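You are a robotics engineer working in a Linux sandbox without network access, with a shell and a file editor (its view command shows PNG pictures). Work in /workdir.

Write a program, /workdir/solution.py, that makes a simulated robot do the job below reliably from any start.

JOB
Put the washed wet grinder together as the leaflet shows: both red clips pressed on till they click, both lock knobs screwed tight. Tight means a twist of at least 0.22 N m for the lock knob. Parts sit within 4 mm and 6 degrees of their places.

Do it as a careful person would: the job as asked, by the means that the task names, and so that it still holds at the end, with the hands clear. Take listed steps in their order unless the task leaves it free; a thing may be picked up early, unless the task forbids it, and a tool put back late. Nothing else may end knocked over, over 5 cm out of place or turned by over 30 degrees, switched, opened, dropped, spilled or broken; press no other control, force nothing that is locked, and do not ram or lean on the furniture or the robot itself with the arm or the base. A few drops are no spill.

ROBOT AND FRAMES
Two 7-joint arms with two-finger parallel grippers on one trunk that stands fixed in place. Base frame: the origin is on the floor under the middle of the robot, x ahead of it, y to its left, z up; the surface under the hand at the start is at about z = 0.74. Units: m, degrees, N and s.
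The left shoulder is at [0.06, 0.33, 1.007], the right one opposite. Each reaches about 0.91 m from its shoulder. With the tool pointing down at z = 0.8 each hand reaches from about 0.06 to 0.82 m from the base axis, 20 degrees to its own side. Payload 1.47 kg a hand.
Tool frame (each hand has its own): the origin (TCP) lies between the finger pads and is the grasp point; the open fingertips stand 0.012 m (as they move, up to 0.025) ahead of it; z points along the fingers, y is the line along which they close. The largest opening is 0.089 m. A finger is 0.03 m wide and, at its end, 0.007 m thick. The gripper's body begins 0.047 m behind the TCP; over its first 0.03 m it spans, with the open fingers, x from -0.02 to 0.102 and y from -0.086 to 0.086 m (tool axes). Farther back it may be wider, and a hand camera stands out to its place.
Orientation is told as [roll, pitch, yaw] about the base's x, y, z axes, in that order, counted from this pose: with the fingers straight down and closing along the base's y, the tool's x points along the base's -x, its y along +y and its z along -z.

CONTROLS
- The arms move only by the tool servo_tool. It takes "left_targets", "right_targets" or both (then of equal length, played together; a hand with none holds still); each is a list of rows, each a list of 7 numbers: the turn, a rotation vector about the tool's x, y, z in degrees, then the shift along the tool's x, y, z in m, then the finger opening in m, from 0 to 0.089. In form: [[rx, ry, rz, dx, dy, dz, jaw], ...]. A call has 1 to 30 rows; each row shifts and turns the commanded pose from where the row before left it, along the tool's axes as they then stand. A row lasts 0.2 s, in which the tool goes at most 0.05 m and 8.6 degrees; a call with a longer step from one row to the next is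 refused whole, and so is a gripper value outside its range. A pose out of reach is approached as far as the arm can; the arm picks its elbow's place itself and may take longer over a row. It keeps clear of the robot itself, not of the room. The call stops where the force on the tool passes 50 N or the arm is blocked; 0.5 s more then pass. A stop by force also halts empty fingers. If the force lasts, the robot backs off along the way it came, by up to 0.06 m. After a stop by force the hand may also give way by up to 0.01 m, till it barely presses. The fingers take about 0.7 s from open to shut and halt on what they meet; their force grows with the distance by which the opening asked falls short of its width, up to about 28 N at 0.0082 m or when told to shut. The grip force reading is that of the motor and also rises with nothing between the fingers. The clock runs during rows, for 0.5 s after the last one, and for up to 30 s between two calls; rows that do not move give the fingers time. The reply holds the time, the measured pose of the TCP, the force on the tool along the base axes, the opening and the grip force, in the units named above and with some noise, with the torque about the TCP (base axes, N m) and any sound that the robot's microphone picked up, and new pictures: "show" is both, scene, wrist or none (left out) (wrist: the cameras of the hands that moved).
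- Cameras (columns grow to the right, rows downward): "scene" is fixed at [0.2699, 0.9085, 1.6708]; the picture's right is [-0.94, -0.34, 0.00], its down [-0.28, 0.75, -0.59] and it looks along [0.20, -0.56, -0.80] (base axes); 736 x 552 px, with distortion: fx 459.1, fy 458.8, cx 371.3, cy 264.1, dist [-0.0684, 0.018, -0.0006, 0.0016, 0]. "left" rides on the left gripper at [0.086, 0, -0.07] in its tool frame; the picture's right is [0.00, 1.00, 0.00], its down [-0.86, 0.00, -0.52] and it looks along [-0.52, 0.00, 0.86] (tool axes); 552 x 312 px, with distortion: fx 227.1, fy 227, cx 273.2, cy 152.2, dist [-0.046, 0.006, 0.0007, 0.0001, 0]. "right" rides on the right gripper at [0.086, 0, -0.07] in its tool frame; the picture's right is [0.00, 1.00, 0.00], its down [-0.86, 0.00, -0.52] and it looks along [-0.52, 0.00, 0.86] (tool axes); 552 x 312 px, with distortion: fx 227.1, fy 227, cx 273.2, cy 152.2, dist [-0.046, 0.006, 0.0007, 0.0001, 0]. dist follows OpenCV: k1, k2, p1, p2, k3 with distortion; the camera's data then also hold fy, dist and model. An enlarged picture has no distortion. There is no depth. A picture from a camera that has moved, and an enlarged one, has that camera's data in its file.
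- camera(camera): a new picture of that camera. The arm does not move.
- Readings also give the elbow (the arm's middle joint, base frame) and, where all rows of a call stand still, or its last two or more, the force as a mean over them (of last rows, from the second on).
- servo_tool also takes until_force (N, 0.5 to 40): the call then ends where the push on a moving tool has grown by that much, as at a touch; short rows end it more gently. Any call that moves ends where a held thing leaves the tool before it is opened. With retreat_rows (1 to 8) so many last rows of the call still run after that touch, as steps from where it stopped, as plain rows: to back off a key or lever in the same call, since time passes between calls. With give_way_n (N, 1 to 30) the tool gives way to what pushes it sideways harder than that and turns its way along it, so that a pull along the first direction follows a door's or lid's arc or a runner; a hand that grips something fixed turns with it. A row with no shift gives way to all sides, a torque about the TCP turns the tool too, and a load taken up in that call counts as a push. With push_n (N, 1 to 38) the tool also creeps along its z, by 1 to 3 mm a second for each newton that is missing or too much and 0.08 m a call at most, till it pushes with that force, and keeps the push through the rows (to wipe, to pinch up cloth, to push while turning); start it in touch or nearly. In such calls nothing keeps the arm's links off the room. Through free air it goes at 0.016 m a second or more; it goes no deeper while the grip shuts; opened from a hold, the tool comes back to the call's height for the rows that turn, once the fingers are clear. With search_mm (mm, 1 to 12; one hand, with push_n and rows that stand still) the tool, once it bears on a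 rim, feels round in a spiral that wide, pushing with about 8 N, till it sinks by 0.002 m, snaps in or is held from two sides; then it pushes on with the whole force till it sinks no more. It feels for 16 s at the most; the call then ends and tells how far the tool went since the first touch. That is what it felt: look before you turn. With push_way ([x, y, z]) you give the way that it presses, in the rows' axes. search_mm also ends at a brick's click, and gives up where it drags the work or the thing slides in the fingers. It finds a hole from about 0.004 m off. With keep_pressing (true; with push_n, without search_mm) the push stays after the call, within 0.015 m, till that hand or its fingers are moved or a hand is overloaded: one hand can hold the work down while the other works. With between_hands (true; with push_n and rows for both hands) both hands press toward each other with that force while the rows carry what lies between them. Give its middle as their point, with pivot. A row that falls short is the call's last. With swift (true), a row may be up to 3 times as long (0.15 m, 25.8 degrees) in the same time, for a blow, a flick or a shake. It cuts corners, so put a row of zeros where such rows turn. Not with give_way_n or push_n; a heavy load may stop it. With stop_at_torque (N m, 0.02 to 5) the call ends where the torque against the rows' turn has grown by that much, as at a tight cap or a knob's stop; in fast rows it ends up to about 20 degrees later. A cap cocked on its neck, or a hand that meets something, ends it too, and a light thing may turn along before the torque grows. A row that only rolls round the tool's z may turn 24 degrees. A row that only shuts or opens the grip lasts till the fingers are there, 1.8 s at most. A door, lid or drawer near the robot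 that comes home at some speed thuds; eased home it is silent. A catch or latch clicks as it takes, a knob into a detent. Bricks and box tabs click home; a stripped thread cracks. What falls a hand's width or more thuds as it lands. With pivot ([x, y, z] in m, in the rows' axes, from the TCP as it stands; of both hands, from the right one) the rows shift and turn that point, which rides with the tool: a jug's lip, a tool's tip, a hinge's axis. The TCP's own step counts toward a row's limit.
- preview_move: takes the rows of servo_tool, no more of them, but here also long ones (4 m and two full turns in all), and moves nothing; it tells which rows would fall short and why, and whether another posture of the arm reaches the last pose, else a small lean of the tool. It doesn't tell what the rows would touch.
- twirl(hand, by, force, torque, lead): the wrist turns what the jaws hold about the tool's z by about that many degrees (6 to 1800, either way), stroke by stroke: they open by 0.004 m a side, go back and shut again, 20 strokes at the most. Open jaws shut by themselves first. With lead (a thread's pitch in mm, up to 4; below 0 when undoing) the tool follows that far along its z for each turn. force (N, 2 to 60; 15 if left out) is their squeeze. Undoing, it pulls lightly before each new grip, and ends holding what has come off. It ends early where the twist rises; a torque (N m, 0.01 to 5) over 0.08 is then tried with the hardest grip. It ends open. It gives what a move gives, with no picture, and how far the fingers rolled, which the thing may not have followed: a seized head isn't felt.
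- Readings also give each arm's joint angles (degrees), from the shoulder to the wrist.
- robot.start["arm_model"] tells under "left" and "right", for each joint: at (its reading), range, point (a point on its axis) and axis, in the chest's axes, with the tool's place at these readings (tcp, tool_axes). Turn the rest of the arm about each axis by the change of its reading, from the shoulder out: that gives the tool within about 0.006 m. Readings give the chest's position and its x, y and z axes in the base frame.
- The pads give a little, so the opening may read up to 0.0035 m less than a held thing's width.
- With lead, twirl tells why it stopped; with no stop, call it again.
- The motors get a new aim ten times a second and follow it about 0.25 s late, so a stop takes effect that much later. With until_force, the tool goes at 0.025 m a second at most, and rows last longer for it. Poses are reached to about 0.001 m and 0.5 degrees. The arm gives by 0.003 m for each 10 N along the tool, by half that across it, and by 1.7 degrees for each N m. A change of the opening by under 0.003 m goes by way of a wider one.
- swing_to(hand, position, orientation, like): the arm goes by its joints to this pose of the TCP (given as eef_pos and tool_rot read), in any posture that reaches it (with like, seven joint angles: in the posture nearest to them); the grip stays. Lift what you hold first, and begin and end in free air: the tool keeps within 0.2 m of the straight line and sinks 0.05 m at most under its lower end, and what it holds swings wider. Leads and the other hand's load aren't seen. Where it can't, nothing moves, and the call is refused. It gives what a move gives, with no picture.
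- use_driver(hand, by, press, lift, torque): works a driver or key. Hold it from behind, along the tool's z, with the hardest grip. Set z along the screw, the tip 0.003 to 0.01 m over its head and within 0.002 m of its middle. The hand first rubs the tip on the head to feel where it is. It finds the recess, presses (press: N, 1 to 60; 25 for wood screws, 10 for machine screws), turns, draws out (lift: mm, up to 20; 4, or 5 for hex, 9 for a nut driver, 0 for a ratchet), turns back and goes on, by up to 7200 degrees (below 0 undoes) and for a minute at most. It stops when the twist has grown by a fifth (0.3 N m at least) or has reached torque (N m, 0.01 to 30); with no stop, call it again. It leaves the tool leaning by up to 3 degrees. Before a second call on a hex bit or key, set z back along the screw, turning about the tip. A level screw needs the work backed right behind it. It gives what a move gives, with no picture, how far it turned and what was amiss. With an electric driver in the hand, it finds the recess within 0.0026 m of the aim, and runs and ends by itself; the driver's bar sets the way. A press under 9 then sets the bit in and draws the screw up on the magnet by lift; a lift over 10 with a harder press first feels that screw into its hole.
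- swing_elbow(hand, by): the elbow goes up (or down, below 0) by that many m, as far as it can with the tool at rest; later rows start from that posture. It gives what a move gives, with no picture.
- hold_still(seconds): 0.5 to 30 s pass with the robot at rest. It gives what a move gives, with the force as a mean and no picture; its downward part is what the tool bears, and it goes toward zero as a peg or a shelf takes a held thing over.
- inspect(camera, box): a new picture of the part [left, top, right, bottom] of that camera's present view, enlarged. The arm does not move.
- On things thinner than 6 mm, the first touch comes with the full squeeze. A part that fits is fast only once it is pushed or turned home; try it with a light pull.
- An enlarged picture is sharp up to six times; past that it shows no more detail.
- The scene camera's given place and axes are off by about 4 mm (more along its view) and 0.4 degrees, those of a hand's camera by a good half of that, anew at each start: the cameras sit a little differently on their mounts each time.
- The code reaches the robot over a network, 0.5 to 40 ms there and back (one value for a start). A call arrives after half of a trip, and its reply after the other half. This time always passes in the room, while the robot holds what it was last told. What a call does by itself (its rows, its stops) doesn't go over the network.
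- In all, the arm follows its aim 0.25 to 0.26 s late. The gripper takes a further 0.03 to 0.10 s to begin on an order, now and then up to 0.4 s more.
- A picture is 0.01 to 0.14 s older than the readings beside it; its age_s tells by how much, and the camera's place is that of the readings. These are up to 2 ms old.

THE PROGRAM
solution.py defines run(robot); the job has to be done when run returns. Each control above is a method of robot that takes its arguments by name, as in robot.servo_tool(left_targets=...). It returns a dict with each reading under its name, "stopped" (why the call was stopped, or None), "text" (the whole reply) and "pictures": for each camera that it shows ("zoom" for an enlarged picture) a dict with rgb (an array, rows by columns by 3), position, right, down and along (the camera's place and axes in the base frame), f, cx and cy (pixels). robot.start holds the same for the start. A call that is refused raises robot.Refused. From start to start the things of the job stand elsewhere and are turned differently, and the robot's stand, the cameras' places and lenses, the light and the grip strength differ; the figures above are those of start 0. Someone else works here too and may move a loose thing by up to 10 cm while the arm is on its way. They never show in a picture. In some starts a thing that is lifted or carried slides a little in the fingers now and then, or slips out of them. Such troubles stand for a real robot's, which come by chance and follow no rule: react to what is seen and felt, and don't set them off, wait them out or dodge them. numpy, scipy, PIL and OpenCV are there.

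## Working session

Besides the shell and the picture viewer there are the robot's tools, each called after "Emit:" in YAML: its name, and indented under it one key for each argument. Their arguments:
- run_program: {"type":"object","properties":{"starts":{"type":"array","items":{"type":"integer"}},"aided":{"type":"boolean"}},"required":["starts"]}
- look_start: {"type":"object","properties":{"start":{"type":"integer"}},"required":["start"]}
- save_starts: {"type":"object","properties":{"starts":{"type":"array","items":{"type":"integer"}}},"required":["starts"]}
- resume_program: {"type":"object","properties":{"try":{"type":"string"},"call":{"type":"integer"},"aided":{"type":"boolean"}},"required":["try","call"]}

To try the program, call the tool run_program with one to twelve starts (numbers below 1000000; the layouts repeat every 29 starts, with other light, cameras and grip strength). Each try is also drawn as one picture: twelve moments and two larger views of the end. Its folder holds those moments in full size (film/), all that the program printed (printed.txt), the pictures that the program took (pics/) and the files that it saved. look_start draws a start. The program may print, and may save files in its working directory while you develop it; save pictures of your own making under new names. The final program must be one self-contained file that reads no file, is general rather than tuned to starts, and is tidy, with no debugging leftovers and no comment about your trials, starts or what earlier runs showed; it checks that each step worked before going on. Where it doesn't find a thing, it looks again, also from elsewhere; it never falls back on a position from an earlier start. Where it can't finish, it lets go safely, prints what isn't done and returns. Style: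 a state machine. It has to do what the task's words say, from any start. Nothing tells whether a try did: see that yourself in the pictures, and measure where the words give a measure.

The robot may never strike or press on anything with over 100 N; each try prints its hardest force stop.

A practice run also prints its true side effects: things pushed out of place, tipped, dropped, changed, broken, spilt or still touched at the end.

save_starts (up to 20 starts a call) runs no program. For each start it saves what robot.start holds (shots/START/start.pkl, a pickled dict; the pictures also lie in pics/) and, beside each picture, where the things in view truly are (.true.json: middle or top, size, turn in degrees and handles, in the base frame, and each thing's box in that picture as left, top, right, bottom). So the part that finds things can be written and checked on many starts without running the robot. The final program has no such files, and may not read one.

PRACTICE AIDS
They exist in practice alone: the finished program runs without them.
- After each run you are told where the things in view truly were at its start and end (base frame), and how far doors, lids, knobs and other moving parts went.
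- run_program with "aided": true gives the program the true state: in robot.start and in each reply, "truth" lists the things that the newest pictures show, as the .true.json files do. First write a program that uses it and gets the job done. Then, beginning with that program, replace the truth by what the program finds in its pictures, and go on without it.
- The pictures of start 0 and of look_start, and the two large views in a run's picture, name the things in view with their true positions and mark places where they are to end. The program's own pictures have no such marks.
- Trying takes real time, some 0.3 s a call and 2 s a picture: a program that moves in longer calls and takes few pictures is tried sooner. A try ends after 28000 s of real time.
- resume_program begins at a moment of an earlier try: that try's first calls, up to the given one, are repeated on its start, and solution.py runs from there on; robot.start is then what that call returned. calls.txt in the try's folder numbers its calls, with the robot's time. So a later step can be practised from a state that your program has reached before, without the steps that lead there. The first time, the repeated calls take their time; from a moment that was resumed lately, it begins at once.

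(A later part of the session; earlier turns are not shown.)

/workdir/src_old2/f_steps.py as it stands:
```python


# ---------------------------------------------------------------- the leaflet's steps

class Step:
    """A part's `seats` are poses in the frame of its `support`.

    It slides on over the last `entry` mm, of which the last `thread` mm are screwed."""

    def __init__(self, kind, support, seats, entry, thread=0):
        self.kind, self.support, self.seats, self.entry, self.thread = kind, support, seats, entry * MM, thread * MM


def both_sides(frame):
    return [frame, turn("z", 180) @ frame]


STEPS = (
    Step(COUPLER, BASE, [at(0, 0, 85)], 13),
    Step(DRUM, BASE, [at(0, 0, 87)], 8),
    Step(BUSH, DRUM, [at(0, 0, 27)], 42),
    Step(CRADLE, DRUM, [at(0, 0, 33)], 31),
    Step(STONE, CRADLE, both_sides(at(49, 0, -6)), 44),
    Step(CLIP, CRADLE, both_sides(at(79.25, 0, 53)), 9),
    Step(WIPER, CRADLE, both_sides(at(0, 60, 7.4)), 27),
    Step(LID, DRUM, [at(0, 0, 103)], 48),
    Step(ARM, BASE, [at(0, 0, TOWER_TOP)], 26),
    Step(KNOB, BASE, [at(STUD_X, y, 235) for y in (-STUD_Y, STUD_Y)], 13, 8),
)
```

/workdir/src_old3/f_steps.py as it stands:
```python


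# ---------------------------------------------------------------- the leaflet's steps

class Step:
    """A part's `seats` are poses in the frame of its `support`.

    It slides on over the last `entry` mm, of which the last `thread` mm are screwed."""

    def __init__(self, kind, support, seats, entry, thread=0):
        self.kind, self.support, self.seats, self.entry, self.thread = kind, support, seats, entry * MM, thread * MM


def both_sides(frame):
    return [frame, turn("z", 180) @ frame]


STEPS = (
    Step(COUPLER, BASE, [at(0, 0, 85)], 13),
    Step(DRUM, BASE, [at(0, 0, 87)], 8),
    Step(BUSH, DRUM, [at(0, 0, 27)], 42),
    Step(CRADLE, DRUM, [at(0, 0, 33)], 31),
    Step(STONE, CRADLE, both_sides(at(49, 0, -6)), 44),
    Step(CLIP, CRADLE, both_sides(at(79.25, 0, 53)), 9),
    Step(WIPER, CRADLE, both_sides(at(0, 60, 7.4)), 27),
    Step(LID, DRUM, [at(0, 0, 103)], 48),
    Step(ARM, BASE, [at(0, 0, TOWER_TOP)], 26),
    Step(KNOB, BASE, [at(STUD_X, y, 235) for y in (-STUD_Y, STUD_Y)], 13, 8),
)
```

```bash
cd /workdir; cat src/a_geom.py src/b_parts.py
```

```text
import contextlib
import functools
import itertools
import math

import cv2
import numpy as np
from scipy.spatial.transform import Rotation

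MM = 0.001
UP = np.array([0.0, 0.0, 1.0])
TOOL_DOWN = np.diag([-1.0, 1.0, -1.0])


# ---------------------------------------------------------------- poses (4 x 4 matrices)

def pose(position=(0, 0, 0), axes=None):
    out = np.eye(4)
    out[:3, 3] = position
    if axes is not None:
        out[:3, :3] = axes
    return out


def shift(x=0.0, y=0.0, z=0.0):
    return pose((x, y, z))


def turn(axis, degrees):
    c, s = math.cos(math.radians(degrees)), math.sin(math.radians(degrees))
    i, j = {"x": (1, 2), "y": (2, 0), "z": (0, 1)}[axis]
    out = np.eye(4)
    out[i, i], out[i, j], out[j, i], out[j, j] = c, -s, s, c
    return out


def inverse(frame):
    return pose(-frame[:3, :3].T @ frame[:3, 3], frame[:3, :3].T)


def apply(frame, points):
    return np.asarray(points, float) @ frame[:3, :3].T + frame[:3, 3]


def rotation(vector):
    return cv2.Rodrigues(np.asarray(vector, float))[0]


def rotation_vector(axes):
    return Rotation.from_matrix(axes[:3, :3]).as_rotvec()


def angle_between(a, b):
    return math.degrees(math.acos(np.clip((np.trace(a[:3, :3].T @ b[:3, :3]) - 1) / 2, -1, 1)))


def distance(a, b):
    return float(np.linalg.norm(a[:3, 3] - b[:3, 3]))


def heading(frame):
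    return math.degrees(math.atan2(frame[1, 0], frame[0, 0]))


def lean(frame):
    return math.degrees(math.acos(np.clip(frame[2, 2], -1, 1)))


def wrap(degrees, period=360.0):
    return (degrees + period / 2) % period - period / 2


def unit(vectors):
    return vectors / np.maximum(np.linalg.norm(vectors, axis=-1, keepdims=True), 1e-12)


def raised(frame, height):
    return shift(z=height) @ frame


def between(a, b, share):
    swing = rotation(share * rotation_vector(inverse(a) @ b))
    return pose(a[:3, 3] + share * (b[:3, 3] - a[:3, 3]), a[:3, :3] @ swing)


def cross(a, b):
    return a[..., [1, 2, 0]] * b[..., [2, 0, 1]] - a[..., [2, 0, 1]] * b[..., [1, 2, 0]]


def tool_pose(position, yaw=0.0, pitch=0.0, roll=0.0):
    return shift(*position) @ turn("z", yaw) @ turn("y", pitch) @ turn("x", roll) @ pose(axes=TOOL_DOWN)


# ---------------------------------------------------------------- shapes (built in mm, kept in m)

def circle(radius, x=0.0, y=0.0, count=48):
    angles = np.arange(count) * 2 * np.pi / count
    return np.c_[x + radius * np.cos(angles), y + radius * np.sin(angles)]


def rectangle(x0, x1, y0, y1, corner=0.0):
    (x0, x1), (y0, y1) = sorted((x0, x1)), sorted((y0, y1))
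    corners = [(x1 - corner, y1 - corner), (x0 + corner, y1 - corner),
               (x0 + corner, y0 + corner), (x1 - corner, y0 + corner)]
    if not corner:
        return np.array(corners, float)
    arcs = np.radians(np.arange(4)[:, None] * 90 + np.linspace(0, 90, 6))
    return np.concatenate([np.c_[x + corner * np.cos(a), y + corner * np.sin(a)] for (x, y), a in zip(corners, arcs)])


class Shape:
    """Convex solids, and samples of their edges: point, tangent, and the normals of the two faces."""

    def __init__(self, spacing):
        self.spacing = spacing * MM
        self.solids = []
        self.corners = []
        self.point, self.tangent, self.first, self.second = (np.zeros((0, 3)) for _ in range(4))
        self.sharp = np.zeros(0, bool)
        self.contrast = np.zeros(0)

    def add_edges(self, starts, ends, first, second):
        lengths = np.linalg.norm(ends - starts, axis=1)
        counts = np.maximum(1, np.round(lengths / self.spacing)).astype(int)
        edge = np.repeat(np.arange(len(starts)), counts)
        share = np.concatenate([(np.arange(n) + 0.5) / n for n in counts])[:, None]
        self.point = np.r_[self.point, starts[edge] + share * (ends - starts)[edge]]
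        self.tangent = np.r_[self.tangent, unit(ends - starts)[edge]]
        self.first, self.second = np.r_[self.first, first[edge]], np.r_[self.second, second[edge]]
        self.sharp = np.r_[self.sharp, ((first * second).sum(1) < 0.8)[edge]]
        self.contrast = np.r_[self.contrast, np.zeros(len(edge))]

    def loft(self, layers, frame=np.eye(4), edges=True):
        """A convex solid through (outline, height) layers, from the bottom up."""
        rings = [apply(frame, np.c_[outline, np.full(len(outline), z)] * MM) for outline, z in layers]
        cap = np.tile(frame[:3, 2], (len(rings[0]), 1))
        bands = [unit(np.cross(np.roll(a, -1, 0) - a, b - a)) for a, b in zip(rings, rings[1:])]
        normals = np.concatenate(bands + [-cap[:1], cap[:1]])
        anchors = np.concatenate(rings[:-1] + [rings[0][:1], rings[-1][:1]])
        self.solids.append((normals, (normals * anchors).sum(1)))
        self.corners.append(np.concatenate(rings))
        if edges:
            for ring, below, above in zip(rings, [-cap] + bands, bands + [cap]):
                self.add_edges(ring, np.roll(ring, -1, 0), below, above)
            for a, b, band in zip(rings, rings[1:], bands):
                self.add_edges(a, b, np.roll(band, 1, 0), band)
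        return self

    def prism(self, outline, z0, z1, **options):
        return self.loft([(outline, z0), (outline, z1)], **options)

    def box(self, x0, x1, y0, y1, z0, z1, **options):
        return self.prism(rectangle(x0, x1, y0, y1), z0, z1, **options)

    def mark(self, outline, z, contrast=0, facing=1.0):
        """A line on a flat face (a hole's rim, or paint); contrast is 1 where it is brighter outside."""
        ring = np.c_[outline, np.full(len(outline), z)] * MM
        normal = np.tile(UP * facing, (len(ring), 1))
        known = len(self.sharp)
        self.add_edges(ring, np.roll(ring, -1, 0), normal, normal)
        self.sharp[known:] = True
        self.contrast[known:] = contrast * facing
        return self

    def hides(self, points, eye, gap=0.4 * MM):
        """Which points lie in or behind a solid as seen from the eye (all in the shape's frame)."""
        rays = eye - points
        lengths = np.linalg.norm(rays, axis=1)
        rays = rays / lengths[:, None]
        hidden = np.zeros(len(points), bool)
        for normals, offsets in self.solids:
            room = offsets - 0.05 * MM - points @ normals.T
            slope = rays @ normals.T
            slope[np.abs(slope) < 1e-9] = 1e-9
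            crossing = room / slope
            enter = np.where(slope < 0, crossing, gap).max(1)
            leave = np.where(slope > 0, crossing, np.inf).min(1)
            hidden |= (np.maximum(enter, gap) < leave) & (enter < lengths)
        return hidden

    def holds(self, points, margin=0.0):
        """For each point, in how many solids (grown by the margin) it lies."""
        return sum(((points @ normals.T - offsets).max(1) < margin).astype(int) for normals, offsets in self.solids)

    def seen_edges(self, eye):
        """The samples that are a visible outline or crease from the eye."""
        rays = eye - self.point
        first, second = (self.first * rays).sum(1) > 0, (self.second * rays).sum(1) > 0
        index = np.flatnonzero((first != second) | (first & self.sharp))
        index = index[~self.hides(self.point[index], eye)]
        if len(self.solids) > 1:
            index = index[self.holds(self.point[index], 0.05 * MM) < 2]
        return index


# ---------------------------------------------------------------- the parts (mm, origin under the middle)

TABLE = 0.74
STUD_X, STUD_Y, STUD_TOP, TOWER_TOP = 172.0, 33.0, 248.0, 222.0
DRUM_FOOT = 53.0, 15.0
STONE_AXIS = shift(z=28 * MM) @ turn("y", 90)
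WIPER_BLADE = shift(-1 * MM, 6 * MM) @ turn("z", -34)


def at(x, y, z):
    return shift(x * MM, y * MM, z * MM)


def disc(radius, x=0.0, y=0.0):
    """A coarse outline round a circle, for clearance tests."""
    return circle(radius / math.cos(math.pi / 16), x, y, 16)


def square(half, x=0.0, y=0.0):
    return rectangle(x - half, x + half, y - half, y + half)


def rounded_block(x0, x1, half_width, z0, z1, radius):
    layers = [(rectangle(x0, x1, -half_width, half_width, radius + 0.5), z0)]
    for angle in np.radians([0, 30, 60, 90]):
        inset = radius * (1 - math.cos(angle))
        outline = rectangle(x0 + inset, x1 - inset, inset - half_width, half_width - inset, radius + 0.5 - inset)
        layers.append((outline, z1 - radius * (1 - math.sin(angle))))
    return layers


def base_shapes():
    look = Shape(7).loft(rounded_block(-117, 209, 109, 66, 84, 4.8))
    look.loft(rounded_block(135.5, 207.5, 59.8, 84, TOWER_TOP, 7.5))
    look.mark(circle(102.2, count=96), 84.6, -1).mark(circle(104.95, count=96), 84.6, 1)
    look.spacing = 1.5 * MM
    look.loft([(square(7.05), 84), (square(7.05), 95.7), (square(5.5), 98)])
    bulk = Shape(8).box(-119, 213, -112, 112, 0, 84).box(135, 208, -60, 60, 84, TOWER_TOP).box(-7, 7, -7, 7, 84, 98)
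    for y in (-STUD_Y, STUD_Y):
        stud, tip = circle(4, STUD_X, y, 16), circle(3, STUD_X, y, 16)
        look.loft([(stud, TOWER_TOP), (stud, STUD_TOP - 1.5), (tip, STUD_TOP)])
        bulk.prism(square(4, STUD_X, y), TOWER_TOP, STUD_TOP)
    return look, bulk


def leaflet_shapes():
    look = Shape(10).box(-210, 210, 0, 0.5, 0, 297, frame=shift(z=5 * MM) @ turn("x", -29.5))
    return look, Shape(10).loft([(rectangle(-216, 216, -8, 200), 0), (rectangle(-216, 216, 130, 165), 272)])


def coupler_shapes():
    look = Shape(2).loft([(circle(28), 0), (circle(28), 11.7), (circle(25), 16)])
    return look.mark(square(7.4), 16, 1).mark(square(7.4), 0, facing=-1), Shape(6).prism(disc(28), 0, 16)


def drum_shapes():
    look, bulk = Shape(7), Shape(10)
    look.mark(circle(99, count=96), 110, 1).mark(circle(102, count=96), 110, -1)
    look.spacing = 2 * MM
    look.loft([(circle(6, count=16), 27), (circle(6, count=16), 63), (circle(2.9, count=16), 69)])
    for angle in range(0, 360, 15):
        bulk.box(99.3, 102, -13.5, 13.5, DRUM_FOOT[1], 110, frame=turn("z", angle))
    bulk.loft([(disc(DRUM_FOOT[0]), 0), (disc(100), DRUM_FOOT[1]), (disc(100), 27)])
    return look, bulk.prism(square(6), 27, 69)


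def tipped(frame, angle):
    """The pose of the drum when it is rolled toward its +x, first over the edge of its foot, then of its wall."""
    radius, height = DRUM_FOOT
    knee = math.degrees(math.atan2(height, 102 - radius))
    for edge, share in ((at(radius, 0, 0), min(angle, knee)), (at(102, 0, height), max(0, angle - knee))):
        frame = frame @ edge @ turn("y", share) @ inverse(edge)
    return frame


def bush_shapes():
    return Shape(1.5).prism(circle(11), 0, 12).mark(circle(6.55), 12, 1), Shape(6).prism(disc(11), 0, 12)


def cradle_shapes():
    look, bulk = Shape(3), Shape(8)
    for side in (-1, 1):
        look.box(-85, 85, side * 27, side * 32.4, 0, 7.4).box(side * 73.5, side * 85, -27, 27, 0, 7.4)
        look.box(-7.9, 7.9, side * 12.8, side * 68, 0, 7.4)
        peg = square(3.45, 0, side * 60)
        look.loft([(peg, 7.4), (peg, 31.8), (square(2.3, 0, side * 60), 34.3)])
        look.box(side * 82, side * 85, -4.5, 4.5, 7.4, 61.3).box(side * 73.5, side * 82, -4.5, 4.5, 7.4, 16)
        look.box(side * 9, side * 24.5, -4.6, 4.6, 5.5, 16)
        for x0, x1, z0, z1 in ((73.5, 85, 7.4, 61.3), (7, 24.5, 5.5, 39.8)):
            for y in (-1, 1):
                cheek, mouth = (rectangle(side * x0, side * x1, y * inner, y * 10.45) for inner in (4.6, 7))
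                look.loft([(cheek, z0), (cheek, z1 - 4.4), (mouth, z1)])
        bulk.box(side * 73.5, side * 85, -10.5, 10.5, 0, 61.5).prism(square(4, 0, side * 60), 0, 34.5)
    look.prism(circle(13.5, count=24), 5.5, 39.8).prism(circle(10, count=24), 39.8, 101.5)
    look.spacing = 1.5 * MM
    tang = rectangle(-9, 9, -4, 4)
    look.loft([(tang, 101.5), (tang, 115), (rectangle(-7.2, 7.2, -2.1, 2.1), 118)])
    bulk.box(-85, 85, -32.5, 32.5, 0, 7.5).box(-8, 8, -68, 68, 0, 7.5).box(-24.5, 24.5, -13.5, 13.5, 0, 40)
    return look, bulk.prism(disc(10), 40, 118)


def stone_shapes():
    look = Shape(2).loft([(circle(26.4), -23), (circle(28), -21.4), (circle(28), 21.4), (circle(26.4), 23)], STONE_AXIS)
    for z0, z1 in ((-32, -23), (23, 32)):
        look.prism(circle(4, count=12), z0, z1, frame=STONE_AXIS)
    return look, Shape(8).prism(disc(28), -23, 23, frame=STONE_AXIS).prism(square(4), -32, 32, frame=STONE_AXIS)


def clip_shapes():
    look = Shape(1.2).box(-8.35, 8.35, -13.4, 13.4, 0, 17.5).mark(rectangle(-5.95, 5.95, -10.9, 10.9), 0, facing=-1)
    return look, Shape(6).box(-8.5, 8.5, -13.5, 13.5, 0, 18)


def wiper_shapes():
    look, bulk = (Shape(spacing).box(-8.8, 8.8, -7.9, 7.9, 0, 44).box(-1.7, 1.7, 0, 29.3, 0, 34, frame=WIPER_BLADE)
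                  for spacing in (1.5, 6))
    return look.mark(square(3.9), 0, facing=-1), bulk


def lid_shapes():
    look = Shape(7).mark(circle(104, count=96), 9.8).prism(circle(19.5), 9.8, 24).mark(circle(12), 24, 1)
    return look, Shape(10).prism(disc(104), 0, 10).prism(disc(20), 10, 24)


def arm_shapes():
    look = Shape(4).prism(rectangle(-21.6, 160, -19.9, 19.9, 8), 0, 13).prism(rectangle(148.2, 197.8, -53.6, 53.6, 10), 0, 13)
    look.spacing = 1.5 * MM
    look.mark(rectangle(-9.85, 9.85, -4.9, 4.9), 13, 1)
    for y in (-STUD_Y, STUD_Y):
        look.mark(circle(4.7, STUD_X, y, 20), 13, 1)
    return look, Shape(8).box(-22, 150, -20, 20, 0, 13).box(148, 198, -54, 54, 0, 13)


def knob_shapes():
    look = Shape(2).loft([(circle(15.7), 7), (circle(15.7), 21), (circle(15), 22)]).prism(circle(10), 0, 7)
    return look.mark(circle(4, count=16), 0, facing=-1), Shape(6).prism(disc(16.5), 0, 22)


def pedestal_shapes():
    shape = Shape(20).prism(disc(70), 0, 330)
    return shape, shape


class Kind:
    """A sort of part: `look` is its shape for the cameras, `bulk` for clearance; it repeats every `period` degrees.

    `tint` is its colour against the worktop: log ratios of brightness, red to green and blue to green.
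    `falls` are the ways (tilt, roll) in which it may come to lie if it is dropped."""

    def __init__(self, name, shapes, count, period, tint, falls=()):
        self.name, self.count, self.period, self.tint = name, count, period, np.array(tint)
        self.look, self.bulk = shapes
        corners = np.concatenate(self.bulk.corners)
        self.low, self.high = corners.min(0), corners.max(0)
        self.middle = (self.low + self.high) / 2
        self.radius = float(np.linalg.norm((corners - self.middle)[:, :2], axis=1).max())
        self.box = np.array(list(itertools.product(*zip(self.low, self.high))))
        self.rests = [np.eye(4)] + [self.resting(tilt, roll) for tilt, roll in falls]

    def resting(self, tilt, roll):
        """Its pose on a surface when it is rolled about its own z, then tilted about y."""
        frame = turn("y", tilt) @ turn("z", roll)
        return raised(frame, -apply(frame, np.concatenate(self.look.corners))[:, 2].min())


BASE = Kind("grinder base", base_shapes(), 1, 360, (0.5, 0.0, 0.0))
LEAFLET = Kind("leaflet", leaflet_shapes(), 1, 360, (0.2, 0.0, 0.0))
COUPLER = Kind("black coupler", coupler_shapes(), 1, 90, (-0.65, 0.0, 0.04), [(90, 0), (180, 0)])
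DRUM = Kind("grinder drum", drum_shapes(), 1, 0, (-0.65, 0.0, 0.0))
BUSH = Kind("white bush", bush_shapes(), 1, 0, (0.25, 0.0, 0.0), [(90, 0)])
CRADLE = Kind("roller cradle", cradle_shapes(), 1, 180, (-0.45, -0.38, 0.45))
STONE = Kind("roller stone", stone_shapes(), 2, 180, (-0.4, 0.0, 0.02), [(68.1, 0)])
CLIP = Kind("red clip", clip_shapes(), 2, 180, (-0.4, 0.92, 0.0), [(90, 0), (90, 90), (180, 0)])
WIPER = Kind("green wiper", wiper_shapes(), 2, 360, (-0.55, -0.45, -0.27),
             [(90, 90), (90, 180), (90, -135.7), (90, 12.1), (180, 0)])
LID = Kind("drum lid", lid_shapes(), 1, 0, (-0.2, 0.0, 0.0))
ARM = Kind("lock arm", arm_shapes(), 1, 360, (0.45, 0.0, -0.03))
KNOB = Kind("lock knob", knob_shapes(), 2, 0, (-0.78, 0.0, 0.02), [(90, 0), (50.8, 0), (180, 0)])
PEDESTAL = Kind("arm pedestal", pedestal_shapes(), 2, 0, (0.5, 0.0, 0.0))
LARGE = (BASE, DRUM, LID, ARM)
SMALL = (CRADLE, WIPER, CLIP, COUPLER, KNOB, STONE, BUSH)


SEEN, CLEAR, SURE = 0.3, 0.37, 0.5


class Thing:
    """A thing in the room: `score` tells how surely it was seen; a fitted part has a `seat` on its `support`.

    It is `upset` if it may have fallen over since it was last looked at from all sides."""

    def __init__(self, kind, frame, score=1.0):
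        self.kind, self.frame, self.score, self.upset = kind, frame, score, False
        self.sighting = self.support = self.seat = self.in_hand = None

    @property
    def middle(self):
        return apply(self.frame, self.kind.middle)

    @property
    def top(self):
        return float(apply(self.frame, self.kind.box)[:, 2].max())

    def gap(self, points, cap):
        """The least distance from any of the points to this thing, if under `cap`."""
        local = apply(inverse(self.frame), points)
        local = local[((local > self.kind.low - cap) & (local < self.kind.high + cap)).all(1)]
        if not len(local):
            return cap
        return min(cap, *(float((local @ normals.T - offsets).max(1).min()) for normals, offsets in self.kind.bulk.solids))


# ---------------------------------------------------------------- the hand (tool frame)

def tip_reach(opening):
    """How far the fingertips stand ahead of the TCP; the linkage swings them forward as it shuts."""
    return math.sqrt(0.055 ** 2 - (0.0355 - (0.089 - opening) / 2) ** 2) - 0.030


def finger_shape(opening, grow=0.0):
    half, tip = opening / 2 / MM, tip_reach(opening) / MM
    knuckle_y = half + np.interp(opening, [0.02, 0.06, 0.089], [52, 47, 41.5])
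    knuckle_z = tip - np.interp(opening, [0, 0.02, 0.06, 0.089], [61, 68, 77, 80])
    shape = Shape(5)
    for side in (-1, 1):
        shape.box(-15 - grow, 15 + grow, side * (half - grow), side * (half + 7 + grow), tip - 38, tip + grow)
        shape.box(-8 - grow, 8 + grow, side * (half + 7), side * (half + 14 + grow), tip - 40, tip - 9 + grow)
        shape.loft([(rectangle(-13, 13, side * (half + 3), side * knuckle_y), knuckle_z - 6),
                    (rectangle(-13, 13, side * (half + 3), side * knuckle_y), knuckle_z + 4),
                    (rectangle(-14, 14, side * (half + 3), side * (half + 19)), tip - 39)])
    return shape


def palm_points():
    shape = Shape(7)
    for z0, z1 in ((-75, -47), (-103, -75), (-131, -103), (-160, -131)):
        shape.loft([(rectangle(np.interp(z, [-160, -47], [-38, -20]), np.interp(z, [-160, -47], [38, 29]), -52, 52), z)
                    for z in (z0, z1)])
    shape.box(-57, -32, -13, 13, -120, -82)
    camera = shift(92 * MM, 0, -83 * MM) @ turn("y", -31)
    shape.box(-13, 13, -13, 13, -13, 13, frame=camera).box(-72, -13, -5, 5, -5, 5, frame=camera)
    return shape.point


PALM = palm_points()


@functools.lru_cache(maxsize=None)
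def hand_points(millimetres):
    """Points on the fingertips, and on the rest of the hand, at that opening."""
    points = finger_shape(millimetres * MM).point
    low = points[:, 2] > tip_reach(millimetres * MM) - 0.0385
    return points[low], np.r_[points[~low], PALM]
```

```bash
cd /workdir; cat src/c_vision.py
```

```text
# ---------------------------------------------------------------- pictures

NEAREST = 0.16
UPRIGHT = (np.eye(4),)


class View:
    """A picture with its camera; the mount's correction is shared by all views of that camera."""

    def __init__(self, picture, mount):
        self.rgb = picture["rgb"]
        self.height, self.width = self.rgb.shape[:2]
        self.focal = float(picture["f"]), float(picture.get("fy", picture["f"]))
        self.centre = float(picture["cx"]), float(picture["cy"])
        self.lens = [float(value) for value in picture.get("dist", [0.0] * 5)]
        axes = np.c_[picture["right"], picture["down"], picture["along"]]
        self.stated = pose(picture["position"], Rotation.from_matrix(axes).as_matrix())
        self.mount = mount
        self.screens = []
        self.smoothed, self.fields = {}, {}

    @property
    def frame(self):
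        return self.stated @ self.mount

    @property
    def eye(self):
        return self.frame[:3, 3]

    def pixel_size(self, point):
        return max(apply(inverse(self.frame), point)[2], 0.02) / self.focal[0]

    def pixels(self, x, y, z):
        z = np.maximum(z, 1e-3)
        x, y = x / z, y / z
        if any(self.lens):
            k1, k2, p1, p2, k3 = self.lens
            r2 = np.minimum(x * x + y * y, 4.0)
            gain = 1 + r2 * (k1 + r2 * (k2 + r2 * k3)) + 2 * (p1 * y + p2 * x)
            x, y = x * gain + p2 * r2, y * gain + p1 * r2
        return x * self.focal[0] + self.centre[0], y * self.focal[1] + self.centre[1]

    def project(self, points):
        return np.stack(self.pixels(*np.moveaxis(apply(inverse(self.frame), points), -1, 0)), -1).clip(-9e3, 9e3)

    def ahead(self, points):
        return points[(points - self.eye) @ self.frame[:3, 2] > 0.01]

    def inside(self, pixels, border=2.0):
        return ((pixels >= border) & (pixels <= [self.width - 1 - border, self.height - 1 - border])).all(-1)

    def screened(self, points, screens=()):
        """Which points are hidden by the fingers or by other things."""
        hidden = np.zeros(len(points), bool)
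        for shape, frame in itertools.chain(self.screens, screens):
            back = inverse(frame)
            hidden |= shape.hides(apply(back, points), apply(back, self.eye))
        return hidden

    def silhouette(self, placed):
        """The pixels that (shape, frame) pairs cover."""
        mask = np.zeros((self.height, self.width), np.uint8)
        for shape, frame in placed:
            for corners in shape.corners:
                points = self.ahead(apply(frame, corners))
                if len(points) > 2:
                    hull = cv2.convexHull(np.round(8 * self.project(points)).astype(np.int32))
                    cv2.fillConvexPoly(mask, hull, 1, shift=3)
        return mask

    def image(self, blur):
        if blur not in self.smoothed:
            self.smoothed[blur] = cv2.GaussianBlur(self.rgb.astype(np.float32), (0, 0), blur)
        return self.smoothed[blur]

    def edge_field(self, scale):
        """The edges' directions (as doubled angles), spread over about `scale` pixels."""
        scale = 2 ** max(0, round(math.log2(scale)))
        if scale not in self.fields:
            image = np.log(self.image(0.5 * scale) + 20)
            across, down = (cv2.Sobel(image, cv2.CV_32F, *order) * scale / 8 for order in ((1, 0), (0, 1)))
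            field = np.dstack([(across ** 2 - down ** 2).mean(2), (2 * across * down).mean(2)])
            field /= np.linalg.norm(field, axis=2, keepdims=True) + 0.035 ** 2
            self.fields[scale] = cv2.GaussianBlur(field, (0, 0), 0.6 * scale)
        return self.fields[scale]

    def edge_offsets(self, pixels, normals, contrast, reach):
        """Offset along each normal to the likeliest edge within about `reach` pixels, and its strength."""
        scale = 2 ** max(0, round(math.log2(reach / 3)))
        step = 0.5 * scale
        offsets = np.arange(-math.ceil(2.5 * reach / step) - 2, math.ceil(2.5 * reach / step) + 3) * step
        along = np.c_[-normals[:, 1], normals[:, 0]] * scale
        line = pixels[:, None] + offsets[None, :, None] * normals[:, None]
        profile = sum(lookup(self.image(0.7 * scale), line + k * along[:, None]) for k in (-1.5, 0, 1.5)) / 3
        change = profile[:, 2:] - profile[:, :-2]
        slope = np.linalg.norm(change, axis=2) * (change.sum(2) * contrast[:, None] >= 0)
        level = cv2.blur(profile.mean(2), (7, 1))[:, 2:-2]
        left, middle, right = slope[:, :-2], slope[:, 1:-1], slope[:, 2:]
        strength = middle / (1.0 + 0.02 * level)
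        merit = ((middle >= left) & (middle > right)) * strength / (strength + 3) * np.exp(
            -0.5 * (offsets[2:-2] / reach) ** 2)
        best = np.arange(len(pixels)), merit.argmax(1)
        bend = np.minimum(left[best] - 2 * middle[best] + right[best], -1e-6)
        fine = np.clip(0.5 * (left[best] - right[best]) / bend, -0.5, 0.5)
        return offsets[2:-2][best[1]] + fine * step, strength[best] * (merit[best] > 0)


def lookup(image, pixels, border=cv2.BORDER_REPLICATE):
    return cv2.remap(image, pixels.astype(np.float32), None, cv2.INTER_LINEAR, borderMode=border)


class Match:
    """The visible edges of a placed shape in one view."""

    def __init__(self, view, shape, frame, screens=(), whole=False):
        self.view, self.shape = view, shape
        self.index = index = shape.seen_edges(apply(inverse(frame), view.eye))
        if not whole:
            points = apply(frame, shape.point[index])
            keep = view.inside(view.project(points), 4)
            self.index = index[keep][~view.screened(points[keep], screens)]
        self.share = len(self.index) / max(len(index), 1)
        self.move(frame)

    def move(self, frame):
        self.points = apply(frame, self.shape.point[self.index])
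        self.pixels = self.view.project(self.points)
        ahead = self.points + 0.2 * MM * self.shape.tangent[self.index] @ frame[:3, :3].T
        along = unit(self.view.project(ahead) - self.pixels)
        self.normals = np.c_[-along[:, 1], along[:, 0]]
        self.grain = self.view.pixel_size(self.points.mean(0) if len(self.index) else frame[:3, 3])

    def equations(self, reach):
        """For each sample: the offset to the picture's edge, its weight, and how it follows a shift of the point."""
        reach = max(1.2, reach / self.grain)
        offset, strength = self.view.edge_offsets(self.pixels, self.normals, self.shape.contrast[self.index], reach)
        weight = np.clip((strength - 0.6) / 2.0, 0, 1) / (1 + (offset / (0.7 * reach)) ** 2) ** 2
        gradient = np.stack([((self.view.project(self.points + step) - self.pixels) * self.normals).sum(1)
                             for step in np.eye(3) * 1e-5], 1) / 1e-5
        return offset, weight / (0.7 ** 2 + (0.35 * MM / self.grain) ** 2), gradient

    def likeness(self, field, columns, rows):
        """How well the picture's edges run like the shape's, for each row of places of the samples."""
        x, y = self.normals.T
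        seen = cv2.remap(field, columns.astype(np.float32, copy=False), rows.astype(np.float32, copy=False),
                         cv2.INTER_LINEAR)
        return seen.reshape(len(seen), -1) @ np.float32([x * x - y * y, 2 * x * y]).T.ravel() / len(x)

    def quality(self, blur=0.5 * MM):
        if len(self.index) < 8:
            return 0.0
        return float(self.likeness(self.view.edge_field(blur / self.grain), *self.pixels.T[:, None])[0])


def agreement(kind, frame, views, screens):
    """How well the views bear out that a part stands at this pose, from 0 to 1."""
    matches = [Match(view, kind.look, frame, screens) for view in views]
    return float(np.median([match.quality() for match in matches if len(match.index) >= 8] or [0.0]))


def evidence(kind, frame, views, screens, blur=0.5 * MM):
    """Like agreement, but a pose that accounts for more edges counts for more."""
    matches = [Match(view, kind.look, frame, screens) for view in views]
    return sum(len(match.index) * (match.quality(blur) - 0.25) for match in matches)


def spread(x, y, z, about_x, about_y, about_z):
    """How unsure a pose is: mm along and degrees about three axes."""
    return np.r_[np.array([x, y, z]) * MM, np.radians([about_x, about_y, about_z])] + 1e-7


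def fit(shape, start, views, unsure, reach, screens=(), about=None, mount_unsure=None):
    """Move a shape from `start` till its edges lie on the pictures'; `unsure` is told in the frame `about`.

    With `mount_unsure`, the camera's mount is corrected along the way."""
    about = pose(start[:3, 3]) if about is None else about
    prior = 1 / np.r_[unsure, spread(0, 0, 0, 0, 0, 0) if mount_unsure is None else mount_unsure] ** 2
    mount, mount_start = views[0].mount, views[0].mount.copy()
    state, frame = np.zeros(12), start
    for count, width in enumerate(np.r_[np.geomspace(reach, 0.35 * MM, 8), 0.35 * MM]):
        if count % 3 == 0:
            matches = [match for view in views if len((match := Match(view, shape, frame, screens)).index) > 3]
        normal, pull = np.diag(prior), -prior * state
        for match in matches:
            match.move(frame)
            offset, weight, gradient = match.equations(width)
            rows = np.hstack([sign * np.c_[gradient @ at[:3, :3], cross(match.points - at[:3, 3], gradient) @ at[:3, :3]]
                              for sign, at in ((1, about @ shift(*state[:3])), (-1, match.view.frame))])
            normal, pull = normal + rows.T @ (rows * weight[:, None]), pull + rows.T @ (weight * offset)
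        state += np.linalg.solve(normal, pull)
        frame = about @ pose(state[:3], rotation(state[3:6])) @ inverse(about) @ start
        if mount_unsure is not None:
            mount[:] = mount_start @ pose(state[6:9], rotation(state[9:]))
    return frame


def grid(half, step):
    """Level offsets within a square."""
    line = np.arange(-math.ceil(half / step), math.ceil(half / step) + 1) * step
    return np.stack(np.meshgrid(line, line, [0.0], indexing="ij"), -1)[:, :, 0]


def sweep_edges(view, shape, frames, offsets, step, covered, whole=True):
    """For each frame, the offset at which the shape's edges agree best with the picture: (score, frame), best first."""
    field = view.edge_field(step / view.pixel_size(frames[0][:3, 3])) * (1 - covered)[..., None]
    shifts = np.ascontiguousarray((offsets @ view.frame[:3, :3]).T[..., None], np.float32)
    found = []
    for frame in frames:
        match = Match(view, shape, frame, whole=whole)
        match.index = match.index[np.linspace(0, len(match.index) - 1, 40).astype(int)]
        match.move(frame)
        local = np.ascontiguousarray(apply(inverse(view.frame), match.points).T[:, None], np.float32)
        scores = match.likeness(field, *view.pixels(*(local + shifts)))
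        found.append((float(scores.max()), shift(*offsets[scores.argmax()]) @ frame))
    return sorted(found, key=lambda item: -item[0])


def fit_coarsely(shape, frame, views, unsure):
    """Shift the shape and the camera's mount so that they account for where each view shows the shape."""
    rows, seen = [], []
    for view in views:
        found = sweep_edges(view, shape, [frame], grid(0.021, 1.5 * MM).reshape(-1, 3), 1.5 * MM,
                            view.silhouette(view.screens), whole=False)[0][1]
        ray = view.frame[:3, 2]
        rows.append((np.eye(3) - np.outer(ray, UP) / ray[2])[:2] @ np.c_[np.eye(3)[:, :2], -view.frame[:3, :2]])
        seen.append(found[:2, 3] - frame[:2, 3])
    rows, seen = np.concatenate(rows), np.concatenate(seen)
    weight = np.ones(len(seen))
    for _ in range(8):
        prior = np.diag((MM / np.r_[unsure[:2], 4 * MM, 4 * MM]) ** 2)
        state = np.linalg.solve(rows.T @ (rows * weight[:, None]) + prior, rows.T @ (weight * seen))
        weight = 1 / (1 + ((rows @ state - seen) / (1.5 * MM)) ** 2)
    views[0].mount[:] = views[0].mount @ shift(*state[2:])
    return shift(*state[:2]) @ frame


def tints(colours):
    logs = np.log(np.asarray(colours, np.float32) + 8)
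    return np.stack([logs.mean(-1), logs[..., 0] - logs[..., 1], logs[..., 2] - logs[..., 1]], -1)


def tint_misfit(view, kind, frame, covered):
    """How far the colour within the part's outline is from its own, in units of the usual scatter."""
    outline = view.silhouette([(kind.bulk if kind in (DRUM, LID) else kind.look, frame)])
    width = max(1, round(2 * MM / view.pixel_size(frame[:3, 3])))
    inner, near, far = (change(outline, np.ones((2 * steps * width + 1,) * 2, np.uint8))
                        for change, steps in ((cv2.erode, 1), (cv2.dilate, 2), (cv2.dilate, 9)))
    inner, around = inner > covered, (far > near) > covered
    if inner.sum() < 3 or around.sum() < 3:
        return 9.0
    seen = tints(np.percentile(view.rgb[inner], 75 if kind is BUSH else 50, 0)) - tints(np.median(view.rgb[around], 0))
    colourful = np.linalg.norm(kind.tint[1:])
    return float(np.linalg.norm((seen - kind.tint) / [0.25, *[0.06 + 0.25 * colourful] * 2]))


def blobs(view, kind, centre, half, covered, count):
    """Places near the centre, at its height, that stand out from their surroundings in the part's colour."""
    places = centre + grid(half, 2.5 * MM)
    pixels = view.project(places)
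    free = lookup(1 - covered, pixels, cv2.BORDER_CONSTANT).astype(np.float32)
    free *= places[..., 0] > NEAREST
    colours = lookup(view.image(0.7), pixels)
    colours = tints(cv2.dilate(colours, np.ones((3, 3))) if kind.tint[0] > 0 else colours) * free[..., None]
    size = min(kind.radius, 0.05) / (2.5 * MM)
    weight = cv2.GaussianBlur(free, (0, 0), 0.4 * size)
    colours = cv2.GaussianBlur(colours, (0, 0), 0.4 * size) / (weight[..., None] + 1e-3) * np.float32([1, 3, 3])
    way, merits = unit(kind.tint * [1, 3, 3]), []
    for step in np.round(circle(1.5 * size * (1.5 if kind is CRADLE else 1), count=8)).astype(int):
        contrast = colours - np.roll(colours, step, (0, 1))
        along = contrast @ way
        merit = along - 0.6 * np.linalg.norm(contrast - along[..., None] * way, axis=2)
        merits.append(np.where(np.roll(weight, step, (0, 1)) > 0.3, merit, 0.3 * (kind.tint * [1, 3, 3]) @ way))
    merit = np.sort(merits, 0)[1:4].mean(0) * (free > 0.5)
    peaks = (merit == cv2.dilate(merit, np.ones((2 * int(size) + 1,) * 2))) & (merit > 0.12 * (kind.tint * [1, 3, 3]) @ way)
    return places[peaks][np.argsort(-merit[peaks])[:count]]


def outlines(view, kind, centre, half, covered, count):
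    """Places near the centre where the picture's edges run like those of an upright round part."""
    tile, step = 0.05, 2 * MM
    places = centre + grid(half, 2 * tile).reshape(-1, 3)
    found = [sweep_edges(view, kind.look, [shift(*place)], grid(tile, step).reshape(-1, 3), step, covered)[0]
             for place in places[view.inside(view.project(places), -25) & (places[:, 0] > NEAREST - tile)]]
    return [frame[:3, 3] for score, frame in sorted(found, key=lambda item: -item[0])[:count] if score > 0.25]


class Sighting:
    """A guess at a part's pose, fitted to a view and marked by how well the view bears it out."""

    def __init__(self, view, kind, frame, reach, screens):
        self.view, self.kind = view, kind
        pivot = pose(apply(frame, kind.middle))
        self.frame = fit(kind.look, frame, [view], spread(8, 8, 0, 0, 0, 10), reach, screens, pivot)
        self.line = apply(inverse(view.frame) @ self.frame, kind.middle)
        match = Match(view, kind.look, self.frame, screens)
        self.share, self.quality = match.share, match.quality()
        self.misfit = tint_misfit(view, kind, self.frame, view.silhouette(screens + view.screens))
        self.score = self.quality - 0.1 * max(0.0, self.misfit - 1.5) - 0.5 * max(0.0, 0.8 - self.share)


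def turned(kind, place, angles, rest=UPRIGHT[0]):
    """Poses of a part with its middle over the place, which is on the surface that it rests on."""
    middle = apply(rest, kind.middle) * [1, 1, 0]
    return [shift(*place) @ turn("z", angle) @ shift(*-middle) @ rest for angle in angles]


def reversed_about(frame, point):
    """The pose turned half round the upright through one of its points."""
    pivot = pose(apply(frame, point))
    return pivot @ turn("z", 180) @ inverse(pivot) @ frame


def distinct(found, count):
    """The best of the (score, frame) pairs that are turned well apart."""
    kept = []
    for score, frame in found:
        if score > max(0.12, 0.6 * found[0][0]) and all(angle_between(frame, other) > 25 for other in kept):
            kept.append(frame)
    return kept[:count]


def sight_near(view, kind, place, half, screens, rests=UPRIGHT):
    """The likeliest poses of a part that rests within `half` of the place."""
    covered = view.silhouette(screens + view.screens)
    step = max(2 * MM, kind.radius / 20, half / 8)
    angles = np.arange(0, kind.period or 1, 1.3 * math.degrees(step / kind.radius))
    frames = [frame for rest in rests
              for frame in turned(kind, place, angles if rest[2, 2] ** 2 > 0.9 else np.arange(0, 360, 10), rest)]
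    found = sweep_edges(view, kind.look, frames, grid(half, step).reshape(-1, 3), step, covered)
    return best_first([Sighting(view, kind, frame, step, screens) for frame in distinct(found, 2 + len(rests))])


def sightings(view, kind, centre, half, screens, rests=UPRIGHT):
    """The likeliest poses of parts of a kind that rest within `half` of the centre, at the centre's height."""
    covered = view.silhouette(screens + view.screens)
    if kind in SMALL:
        height = UP * min(kind.middle[2], 0.02)
        places = list(blobs(view, kind, centre + height, half, covered, kind.count + 4) - height)
        if not kind.period:
            places += [place for place in outlines(view, kind, centre, half, covered, kind.count + 2)
                       if all(np.linalg.norm(place - other) > 0.006 for other in places)]
        near = max(0.008 if len(rests) == 1 else 0.016, 0.4 * kind.radius)
        return best_first([sighting for place in places
                           for sighting in sight_near(view, kind, place, near, screens, rests)[:1]])
    step = 10 * MM
    offsets = grid(half, step).reshape(-1, 3)
    offsets = offsets[view.inside(view.project(centre + offsets), -20) & (centre[0] + offsets[:, 0] > NEAREST)]
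    if not len(offsets):
        return []
    angles = np.arange(-130, -50, 4) if kind is LEAFLET else np.arange(0, kind.period or 1, 15 if kind is BASE else 8)
    found = []
    for frame in distinct(sweep_edges(view, kind.look, turned(kind, centre, angles), offsets, step, covered), 2):
        frames = [frame @ turn("z", angle) for angle in (np.arange(-12, 13, 2) if kind.period else [0])]
        frame = sweep_edges(view, kind.look, frames, grid(0.02, 4 * MM).reshape(-1, 3), 4 * MM, covered)[0][1]
        found.append(Sighting(view, kind, frame, 4 * MM, screens))
    return best_first(found)


def best_first(found):
    return sorted(found, key=lambda sighting: -sighting.score)
```

```bash
cd /workdir; cat src/d_arm.py src/f_steps.py
```

```text
# ---------------------------------------------------------------- the arms

WIDE = 0.089
CAMERA = pose((0.0856, 0, -0.07), np.array([[0, 1, 0], [-0.8558, 0, -0.5173], [-0.5173, 0, 0.8558]]).T)


class Setback(Exception):
    """Something didn't go as it should."""


class Hand:
    """One arm: its readings, its kinematics and its moves."""

    def __init__(self, rig, side):
        self.rig, self.side = rig, side
        start = rig.robot.start
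        model = start["arm_model"][side]
        chest = pose(start["chest position"], np.array(start["chest axes"]).T)
        self.home = np.radians(model["at"])
        self.limits = np.radians(model["range"])
        self.pivots = apply(chest, model["point"])
        self.axes = unit(np.array(model["axis"]) @ chest[:3, :3].T)
        self.crosses = np.array([np.cross(np.eye(3), axis) for axis in self.axes])
        self.rest = chest @ pose(model["tcp"], Rotation.from_matrix(np.array(model["tool_axes"]).T).as_matrix())
        self.shoulder = self.pivots[1]
        self.mount = np.eye(4)
        self.jaw = WIDE
        self.bias = np.zeros(3)
        self.load = None
        self.calibrated = False
        self.park = tool_pose((0.33, 0.55, TABLE + 0.36) if side == "left" else (0.33, -0.38, TABLE + 0.4), 180)
        self.command = np.eye(4)
        self.lens = self.as_view(start["pictures"][side])
        self.command = self.tool

    # readings

    def reading(self, name):
        return self.rig.reply[f"{self.side}_{name}"]

    @property
    def tool(self):
        roll, pitch, yaw = self.reading("tool_rot")
        return tool_pose(self.reading("eef_pos") + self.bias, yaw, pitch, roll)

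    @property
    def joints(self):
        return np.radians(self.reading("joint angles"))

    @property
    def width(self):
        return self.reading("grip_width")

    @property
    def force(self):
        return np.array(self.reading("contact_force"))

    # kinematics

    def chain(self, joints):
        """The joints' pivots and axes, and the tool's pose."""
        change = (joints - self.home)[:, None, None]
        turns = np.eye(3) + np.sin(change) * self.crosses + (1 - np.cos(change)) * self.crosses @ self.crosses
        axes, offset = np.eye(3), np.zeros(3)
        pivots, directions = np.zeros((7, 3)), np.zeros((7, 3))
        for i in range(7):
            pivots[i], directions[i] = axes @ self.pivots[i] + offset, axes @ self.axes[i]
            axes = axes @ turns[i]
            offset = pivots[i] - axes @ self.pivots[i]
        return pivots, directions, pose(offset, axes) @ self.rest

    def solve(self, goal, joints, level_elbow=False):
        """The joint angles for a tool pose that are nearest to those given, or None."""
        joints = joints.copy()
        for count in range(30):
            pivots, axes, tool = self.chain(joints)
            error = np.r_[goal[:3, 3] - tool[:3, 3], 0.25 * cv2.Rodrigues(goal[:3, :3] @ tool[:3, :3].T)[0][:, 0]]
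            jacobian = np.c_[cross(axes, tool[:3, 3] - pivots), 0.25 * axes].T
            back = jacobian.T @ np.linalg.inv(jacobian @ jacobian.T + 1e-4 * np.eye(6))
            untwist = -joints[2] * np.eye(7)[2] * (level_elbow and count < 15)
            swivel = untwist - back @ (jacobian @ untwist)
            if np.linalg.norm(error) < 1e-3 and np.abs(swivel).max() < 0.02:
                free = (joints[:6] > self.limits[:6, 0] + 0.1) & (joints[:6] < self.limits[:6, 1] - 0.1)
                return joints if free.all() and np.linalg.norm(pivots[5] - self.shoulder) < 0.645 else None
            step = back @ error + swivel
            joints += step * min(1.0, 0.5 / np.abs(step).max())
        return None

    def posture(self, goal):
        """Joint angles for a tool pose with the elbow up, or None."""
        x, y, z = goal[:3, 3] - 0.247 * goal[:3, 2] - self.shoulder
        if math.hypot(x, y, z) > 0.73:
            return None
        joints = np.array([math.atan2(y, x) * self.axes[0, 2], 0.3, 0.0, 1.2, 0.0, 0.9, 0.0])
        _, axes, tool = self.chain(joints)
        joints[6] = math.atan2(cross(tool[:3, 0], goal[:3, 0]) @ axes[6], tool[:3, 0] @ goal[:3, 0])
        joints = self.solve(goal, joints, level_elbow=True)
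        if joints is None:
            return None
        joints[6] = wrap(joints[6], 2 * np.pi)
        return joints if abs(joints[6]) < math.radians(160) else None

    def above(self, frame, height):
        """The pose lifted by that much; where the arm is too short for it, the tool leans outward."""
        x, y, _ = frame[:3, 3] - self.shoulder
        for angle in np.radians(range(0, 25, 4)):
            lifted = pose(frame[:3, 3] + height * UP, rotation(angle * unit(np.array([y, -x, 0]))) @ frame[:3, :3])
            joints = self.posture(lifted)
            if joints is not None and np.linalg.norm(self.chain(joints)[0][5] - self.shoulder) < 0.635:
                return lifted
        return raised(frame, height)

    def levelled(self, joints):
        """The same tool pose with the elbow up; None if the elbow is about there already."""
        pivots, _, tool = self.chain(joints)
        level = self.solve(tool, joints, level_elbow=True)
        if level is None:
            level = self.posture(tool)
        return level if level is not None and np.linalg.norm(self.chain(level)[0][3] - pivots[3]) > 0.05 else None

    def links(self, joints):
        """Points along the middle of the arm, from the elbow to the gripper."""
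        pivots, axes, tool = self.chain(joints)
        knee = apply(tool, [0, 0, -0.247])
        lines = [(pivots[2], pivots[3], 2), (pivots[3], pivots[5], 10), (pivots[5], knee, 3),
                 (knee, apply(tool, [0, 0, -0.19]), 3)]
        lines += [(pivots[i] - 0.03 * axes[i], pivots[i] + 0.03 * axes[i], 2) for i in (3, 5)]
        return np.concatenate([np.linspace(a, b, count) for a, b, count in lines])

    def outline(self, joints):
        """Like links, with the gripper and its camera."""
        gripper = [[0, 0, -0.12], [0, 0.035, -0.05], [0, -0.035, -0.05], [0, 0, -0.02], [0.055, 0, -0.09]]
        return np.r_[self.links(joints), apply(self.chain(joints)[2], gripper)]

    def sweep(self, goal, goal_joints, bulge=0.0):
        """Poses from the present one to the goal, round the shoulder, the wrist turning the way its range allows."""
        ends = []
        for frame, joints in ((self.tool, self.joints), (goal, goal_joints)):
            x, y, z = frame[:3, 3] - self.shoulder
            yaw, pitch, roll = Rotation.from_matrix(frame[:3, :3] @ TOOL_DOWN).as_euler("ZYX", degrees=True)
            pivots = self.chain(joints)[0]
            forearm = pivots[5] - pivots[3]
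            spin = math.degrees(math.atan2(forearm[1], forearm[0]) + joints[6] * self.axes[6, 2]) + 180
            ends.append(np.array([math.hypot(x, y), math.atan2(y, x), z, spin + wrap(yaw - spin), pitch, roll]))
        first, change = ends[0], ends[1] - ends[0]
        length = math.hypot(change[0], (first[0] + change[0] / 2) * change[1], change[2], 2 * bulge)
        poses = []
        for share in np.linspace(0, 1, 2 + int(max(length / 0.02, np.abs(change[3:]).sum() / 10))):
            radius, bearing, z, *angles = first + share * change
            radius += bulge * math.sin(math.pi * share)
            poses.append(tool_pose(self.shoulder + [radius * math.cos(bearing), radius * math.sin(bearing), z], *angles))
        return poses

    # moves

    def servo(self, rows, **options):
        """Play rows. The joints land a little beside the commanded pose, so that pose is tracked by a running mean."""
        rows = [[float(value) for value in row] for row in rows]
        reply = self.rig.call("servo_tool", **{f"{self.side}_targets": rows}, **options)
        for row in rows:
            self.command = self.command @ pose(row[3:6], rotation(np.radians(row[:3])))
        if reply["stopped"] or distance(self.command, self.tool) > 3 * MM or angle_between(self.command, self.tool) > 1:
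            self.command = self.tool
        elif np.any(np.array(rows)[:, :6]):
            self.command = between(self.command, self.tool, 0.3)
        return reply

    def use(self, control, **arguments):
        reply = self.rig.call(control, hand=self.side, **arguments)
        self.command = self.tool
        return reply

    def rows_along(self, poses, pace, spin=8.0):
        """Rows through the poses from the present one; `pace` is the longest step, eased at both ends."""
        poses = [self.command] + list(poses)
        costs = [max(distance(a, b) / pace, angle_between(a, b) / spin, 1e-6) for a, b in zip(poses, poses[1:])]
        marks = np.r_[0, np.cumsum(costs)]
        steps = np.ones(max(1, math.ceil(marks[-1])))
        if pace > 0.012 and len(steps) > 1:
            steps = np.r_[0.5, np.ones(max(0, math.ceil(marks[-1] - 1.25))), 0.55, 0.2]
        rows, last = [], poses[0]
        for mark in np.cumsum(steps) / steps.sum() * marks[-1]:
            i = min(int(np.searchsorted(marks, mark)), len(poses) - 1)
            here = between(poses[i - 1], poses[i], (mark - marks[i - 1]) / costs[i - 1])
            step, last = inverse(last) @ here, here
            rows.append([*np.degrees(rotation_vector(step)), *step[:3, 3], self.jaw])
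        return rows

    def follow(self, poses, pace=0.045, spin=8.0, **options):
        """Go through the poses; tells why the move ended early, or None."""
        rows = self.rows_along(poses, pace, spin)
        for first in range(0, len(rows), 30):
            reply = self.servo(rows[first:first + 30], **options)
            if reply["stopped"] or "out of reach" in reply["text"]:
                return reply["stopped"] or "the arm fell short"
        return None

    def go(self, poses, pace=0.045, spin=8.0, **options):
        stopped = self.follow(poses, pace, spin, **options)
        if stopped:
            raise Setback(stopped)

    def feel(self, poses, pace, force):
        """Go through the poses till something is touched; tells whether it was."""
        stopped = self.follow(poses, pace, until_force=force)
        if stopped and "force" not in stopped:
            raise Setback(stopped)
        return bool(stopped)

    def press_down(self, force, rows, **options):
        way = [float(value) for value in -self.tool[2, :3]]
        self.servo([[0] * 6 + [self.jaw]] * rows, push_n=force, push_way=way, **options)
        self.command = self.tool

    def wait(self, rows=1):
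        self.servo([[0] * 6 + [self.jaw]] * rows)

    def raise_elbow(self):
        if self.levelled(self.joints) is not None:
            self.use("swing_elbow", by=0.15)

    def set_jaw(self, opening):
        self.jaw = float(np.clip(opening, 0, WIDE))
        return self.servo([[0] * 6 + [self.jaw]])

    # the camera

    def aim(self, point, range_, spin, outward):
        """The tool pose from which the camera looks straight at the point; the tool leans `outward` of the shoulder."""
        x, y, _ = point - self.shoulder
        frame = turn("z", math.degrees(math.atan2(y, x))) @ turn("y", -outward) @ tool_pose((0, 0, 0), spin)
        return shift(*(point - apply(frame @ CAMERA, [0, 0, range_]))) @ frame

    def as_view(self, picture):
        view = View(picture, self.mount)
        view.tool = view.stated @ inverse(CAMERA)
        change = view.tool[:3, 3] - self.tool[:3, 3]
        self.bias, self.command = self.bias + change, shift(*change) @ self.command
        view.screens = [(finger_shape(self.width, 1.2), view.tool)]
        return view

    def picture(self):
        return self.as_view(self.rig.call("camera", camera=self.side)["pictures"][self.side])

    def close_up(self, points):
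        """An enlarged picture of the points, or None if they are out of view."""
        lens = self.lens
        local = apply(inverse(self.tool @ CAMERA @ self.mount), points)
        pixels = np.stack(lens.pixels(*local[local[:, 2] > 0.02].T), -1)
        if not len(pixels):
            return None
        size = np.array([lens.width, lens.height])
        low, high = np.clip(pixels.min(0), 0, size), np.clip(pixels.max(0), 0, size)
        if (high - low).min() < 3:
            return None
        half = size / 2 * np.clip(((high - low) / size).max(), 1 / 6, 1)
        centre = np.clip((low + high) / 2, half, size - half)
        box = [int(value) for value in np.round(np.r_[centre - half, centre + half])]
        return self.as_view(self.rig.call("inspect", camera=self.side, box=box)["pictures"]["zoom"])


class Rig:
    """The robot, with its latest readings."""

    def __init__(self, robot):
        self.robot, self.reply, self.sounds = robot, robot.start, []
        self.hands = self.left, self.right = Hand(self, "left"), Hand(self, "right")

    def other(self, hand):
        return self.right if hand is self.left else self.left

    def call(self, control, **arguments):
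        try:
            reply = getattr(self.robot, control)(**arguments)
        except self.robot.Refused as refusal:
            raise Setback(f"{control} was refused: {refusal}") from refusal
        self.reply = {**self.reply, **reply}
        self.sounds += [line for line in reply["text"].splitlines() if line.startswith("heard")]
        return reply


# ---------------------------------------------------------------- the leaflet's steps

class Seat:
    """The place of one part, as a pose in the frame of its `support`.

    The part slides on over the last `entry` mm, of which the last `thread` mm are screwed."""

    def __init__(self, kind, support, frame, entry, thread=0):
        self.kind, self.support, self.frame, self.entry, self.thread = kind, support, frame, entry * MM, thread * MM


def on_both_sides(kind, frame, entry):
    return [Seat(kind, CRADLE, turn("z", angle) @ frame, entry) for angle in (0, 180)]


SEATS = (
    Seat(COUPLER, BASE, at(0, 0, 85), 13),
    Seat(DRUM, BASE, at(0, 0, 87), 8),
    Seat(BUSH, DRUM, at(0, 0, 27), 42),
    Seat(CRADLE, DRUM, at(0, 0, 33), 31),
    *on_both_sides(STONE, at(49, 0, -6), 44),
    *on_both_sides(CLIP, at(79.25, 0, 53), 9),
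    *on_both_sides(WIPER, at(0, 60, 7.4), 27),
    Seat(LID, DRUM, at(0, 0, 103), 48),
    Seat(ARM, BASE, at(0, 0, TOWER_TOP), 26),
    Seat(KNOB, BASE, at(STUD_X, -STUD_Y, 235), 13, 8),
    Seat(KNOB, BASE, at(STUD_X, STUD_Y, 235), 13, 8),
)
```

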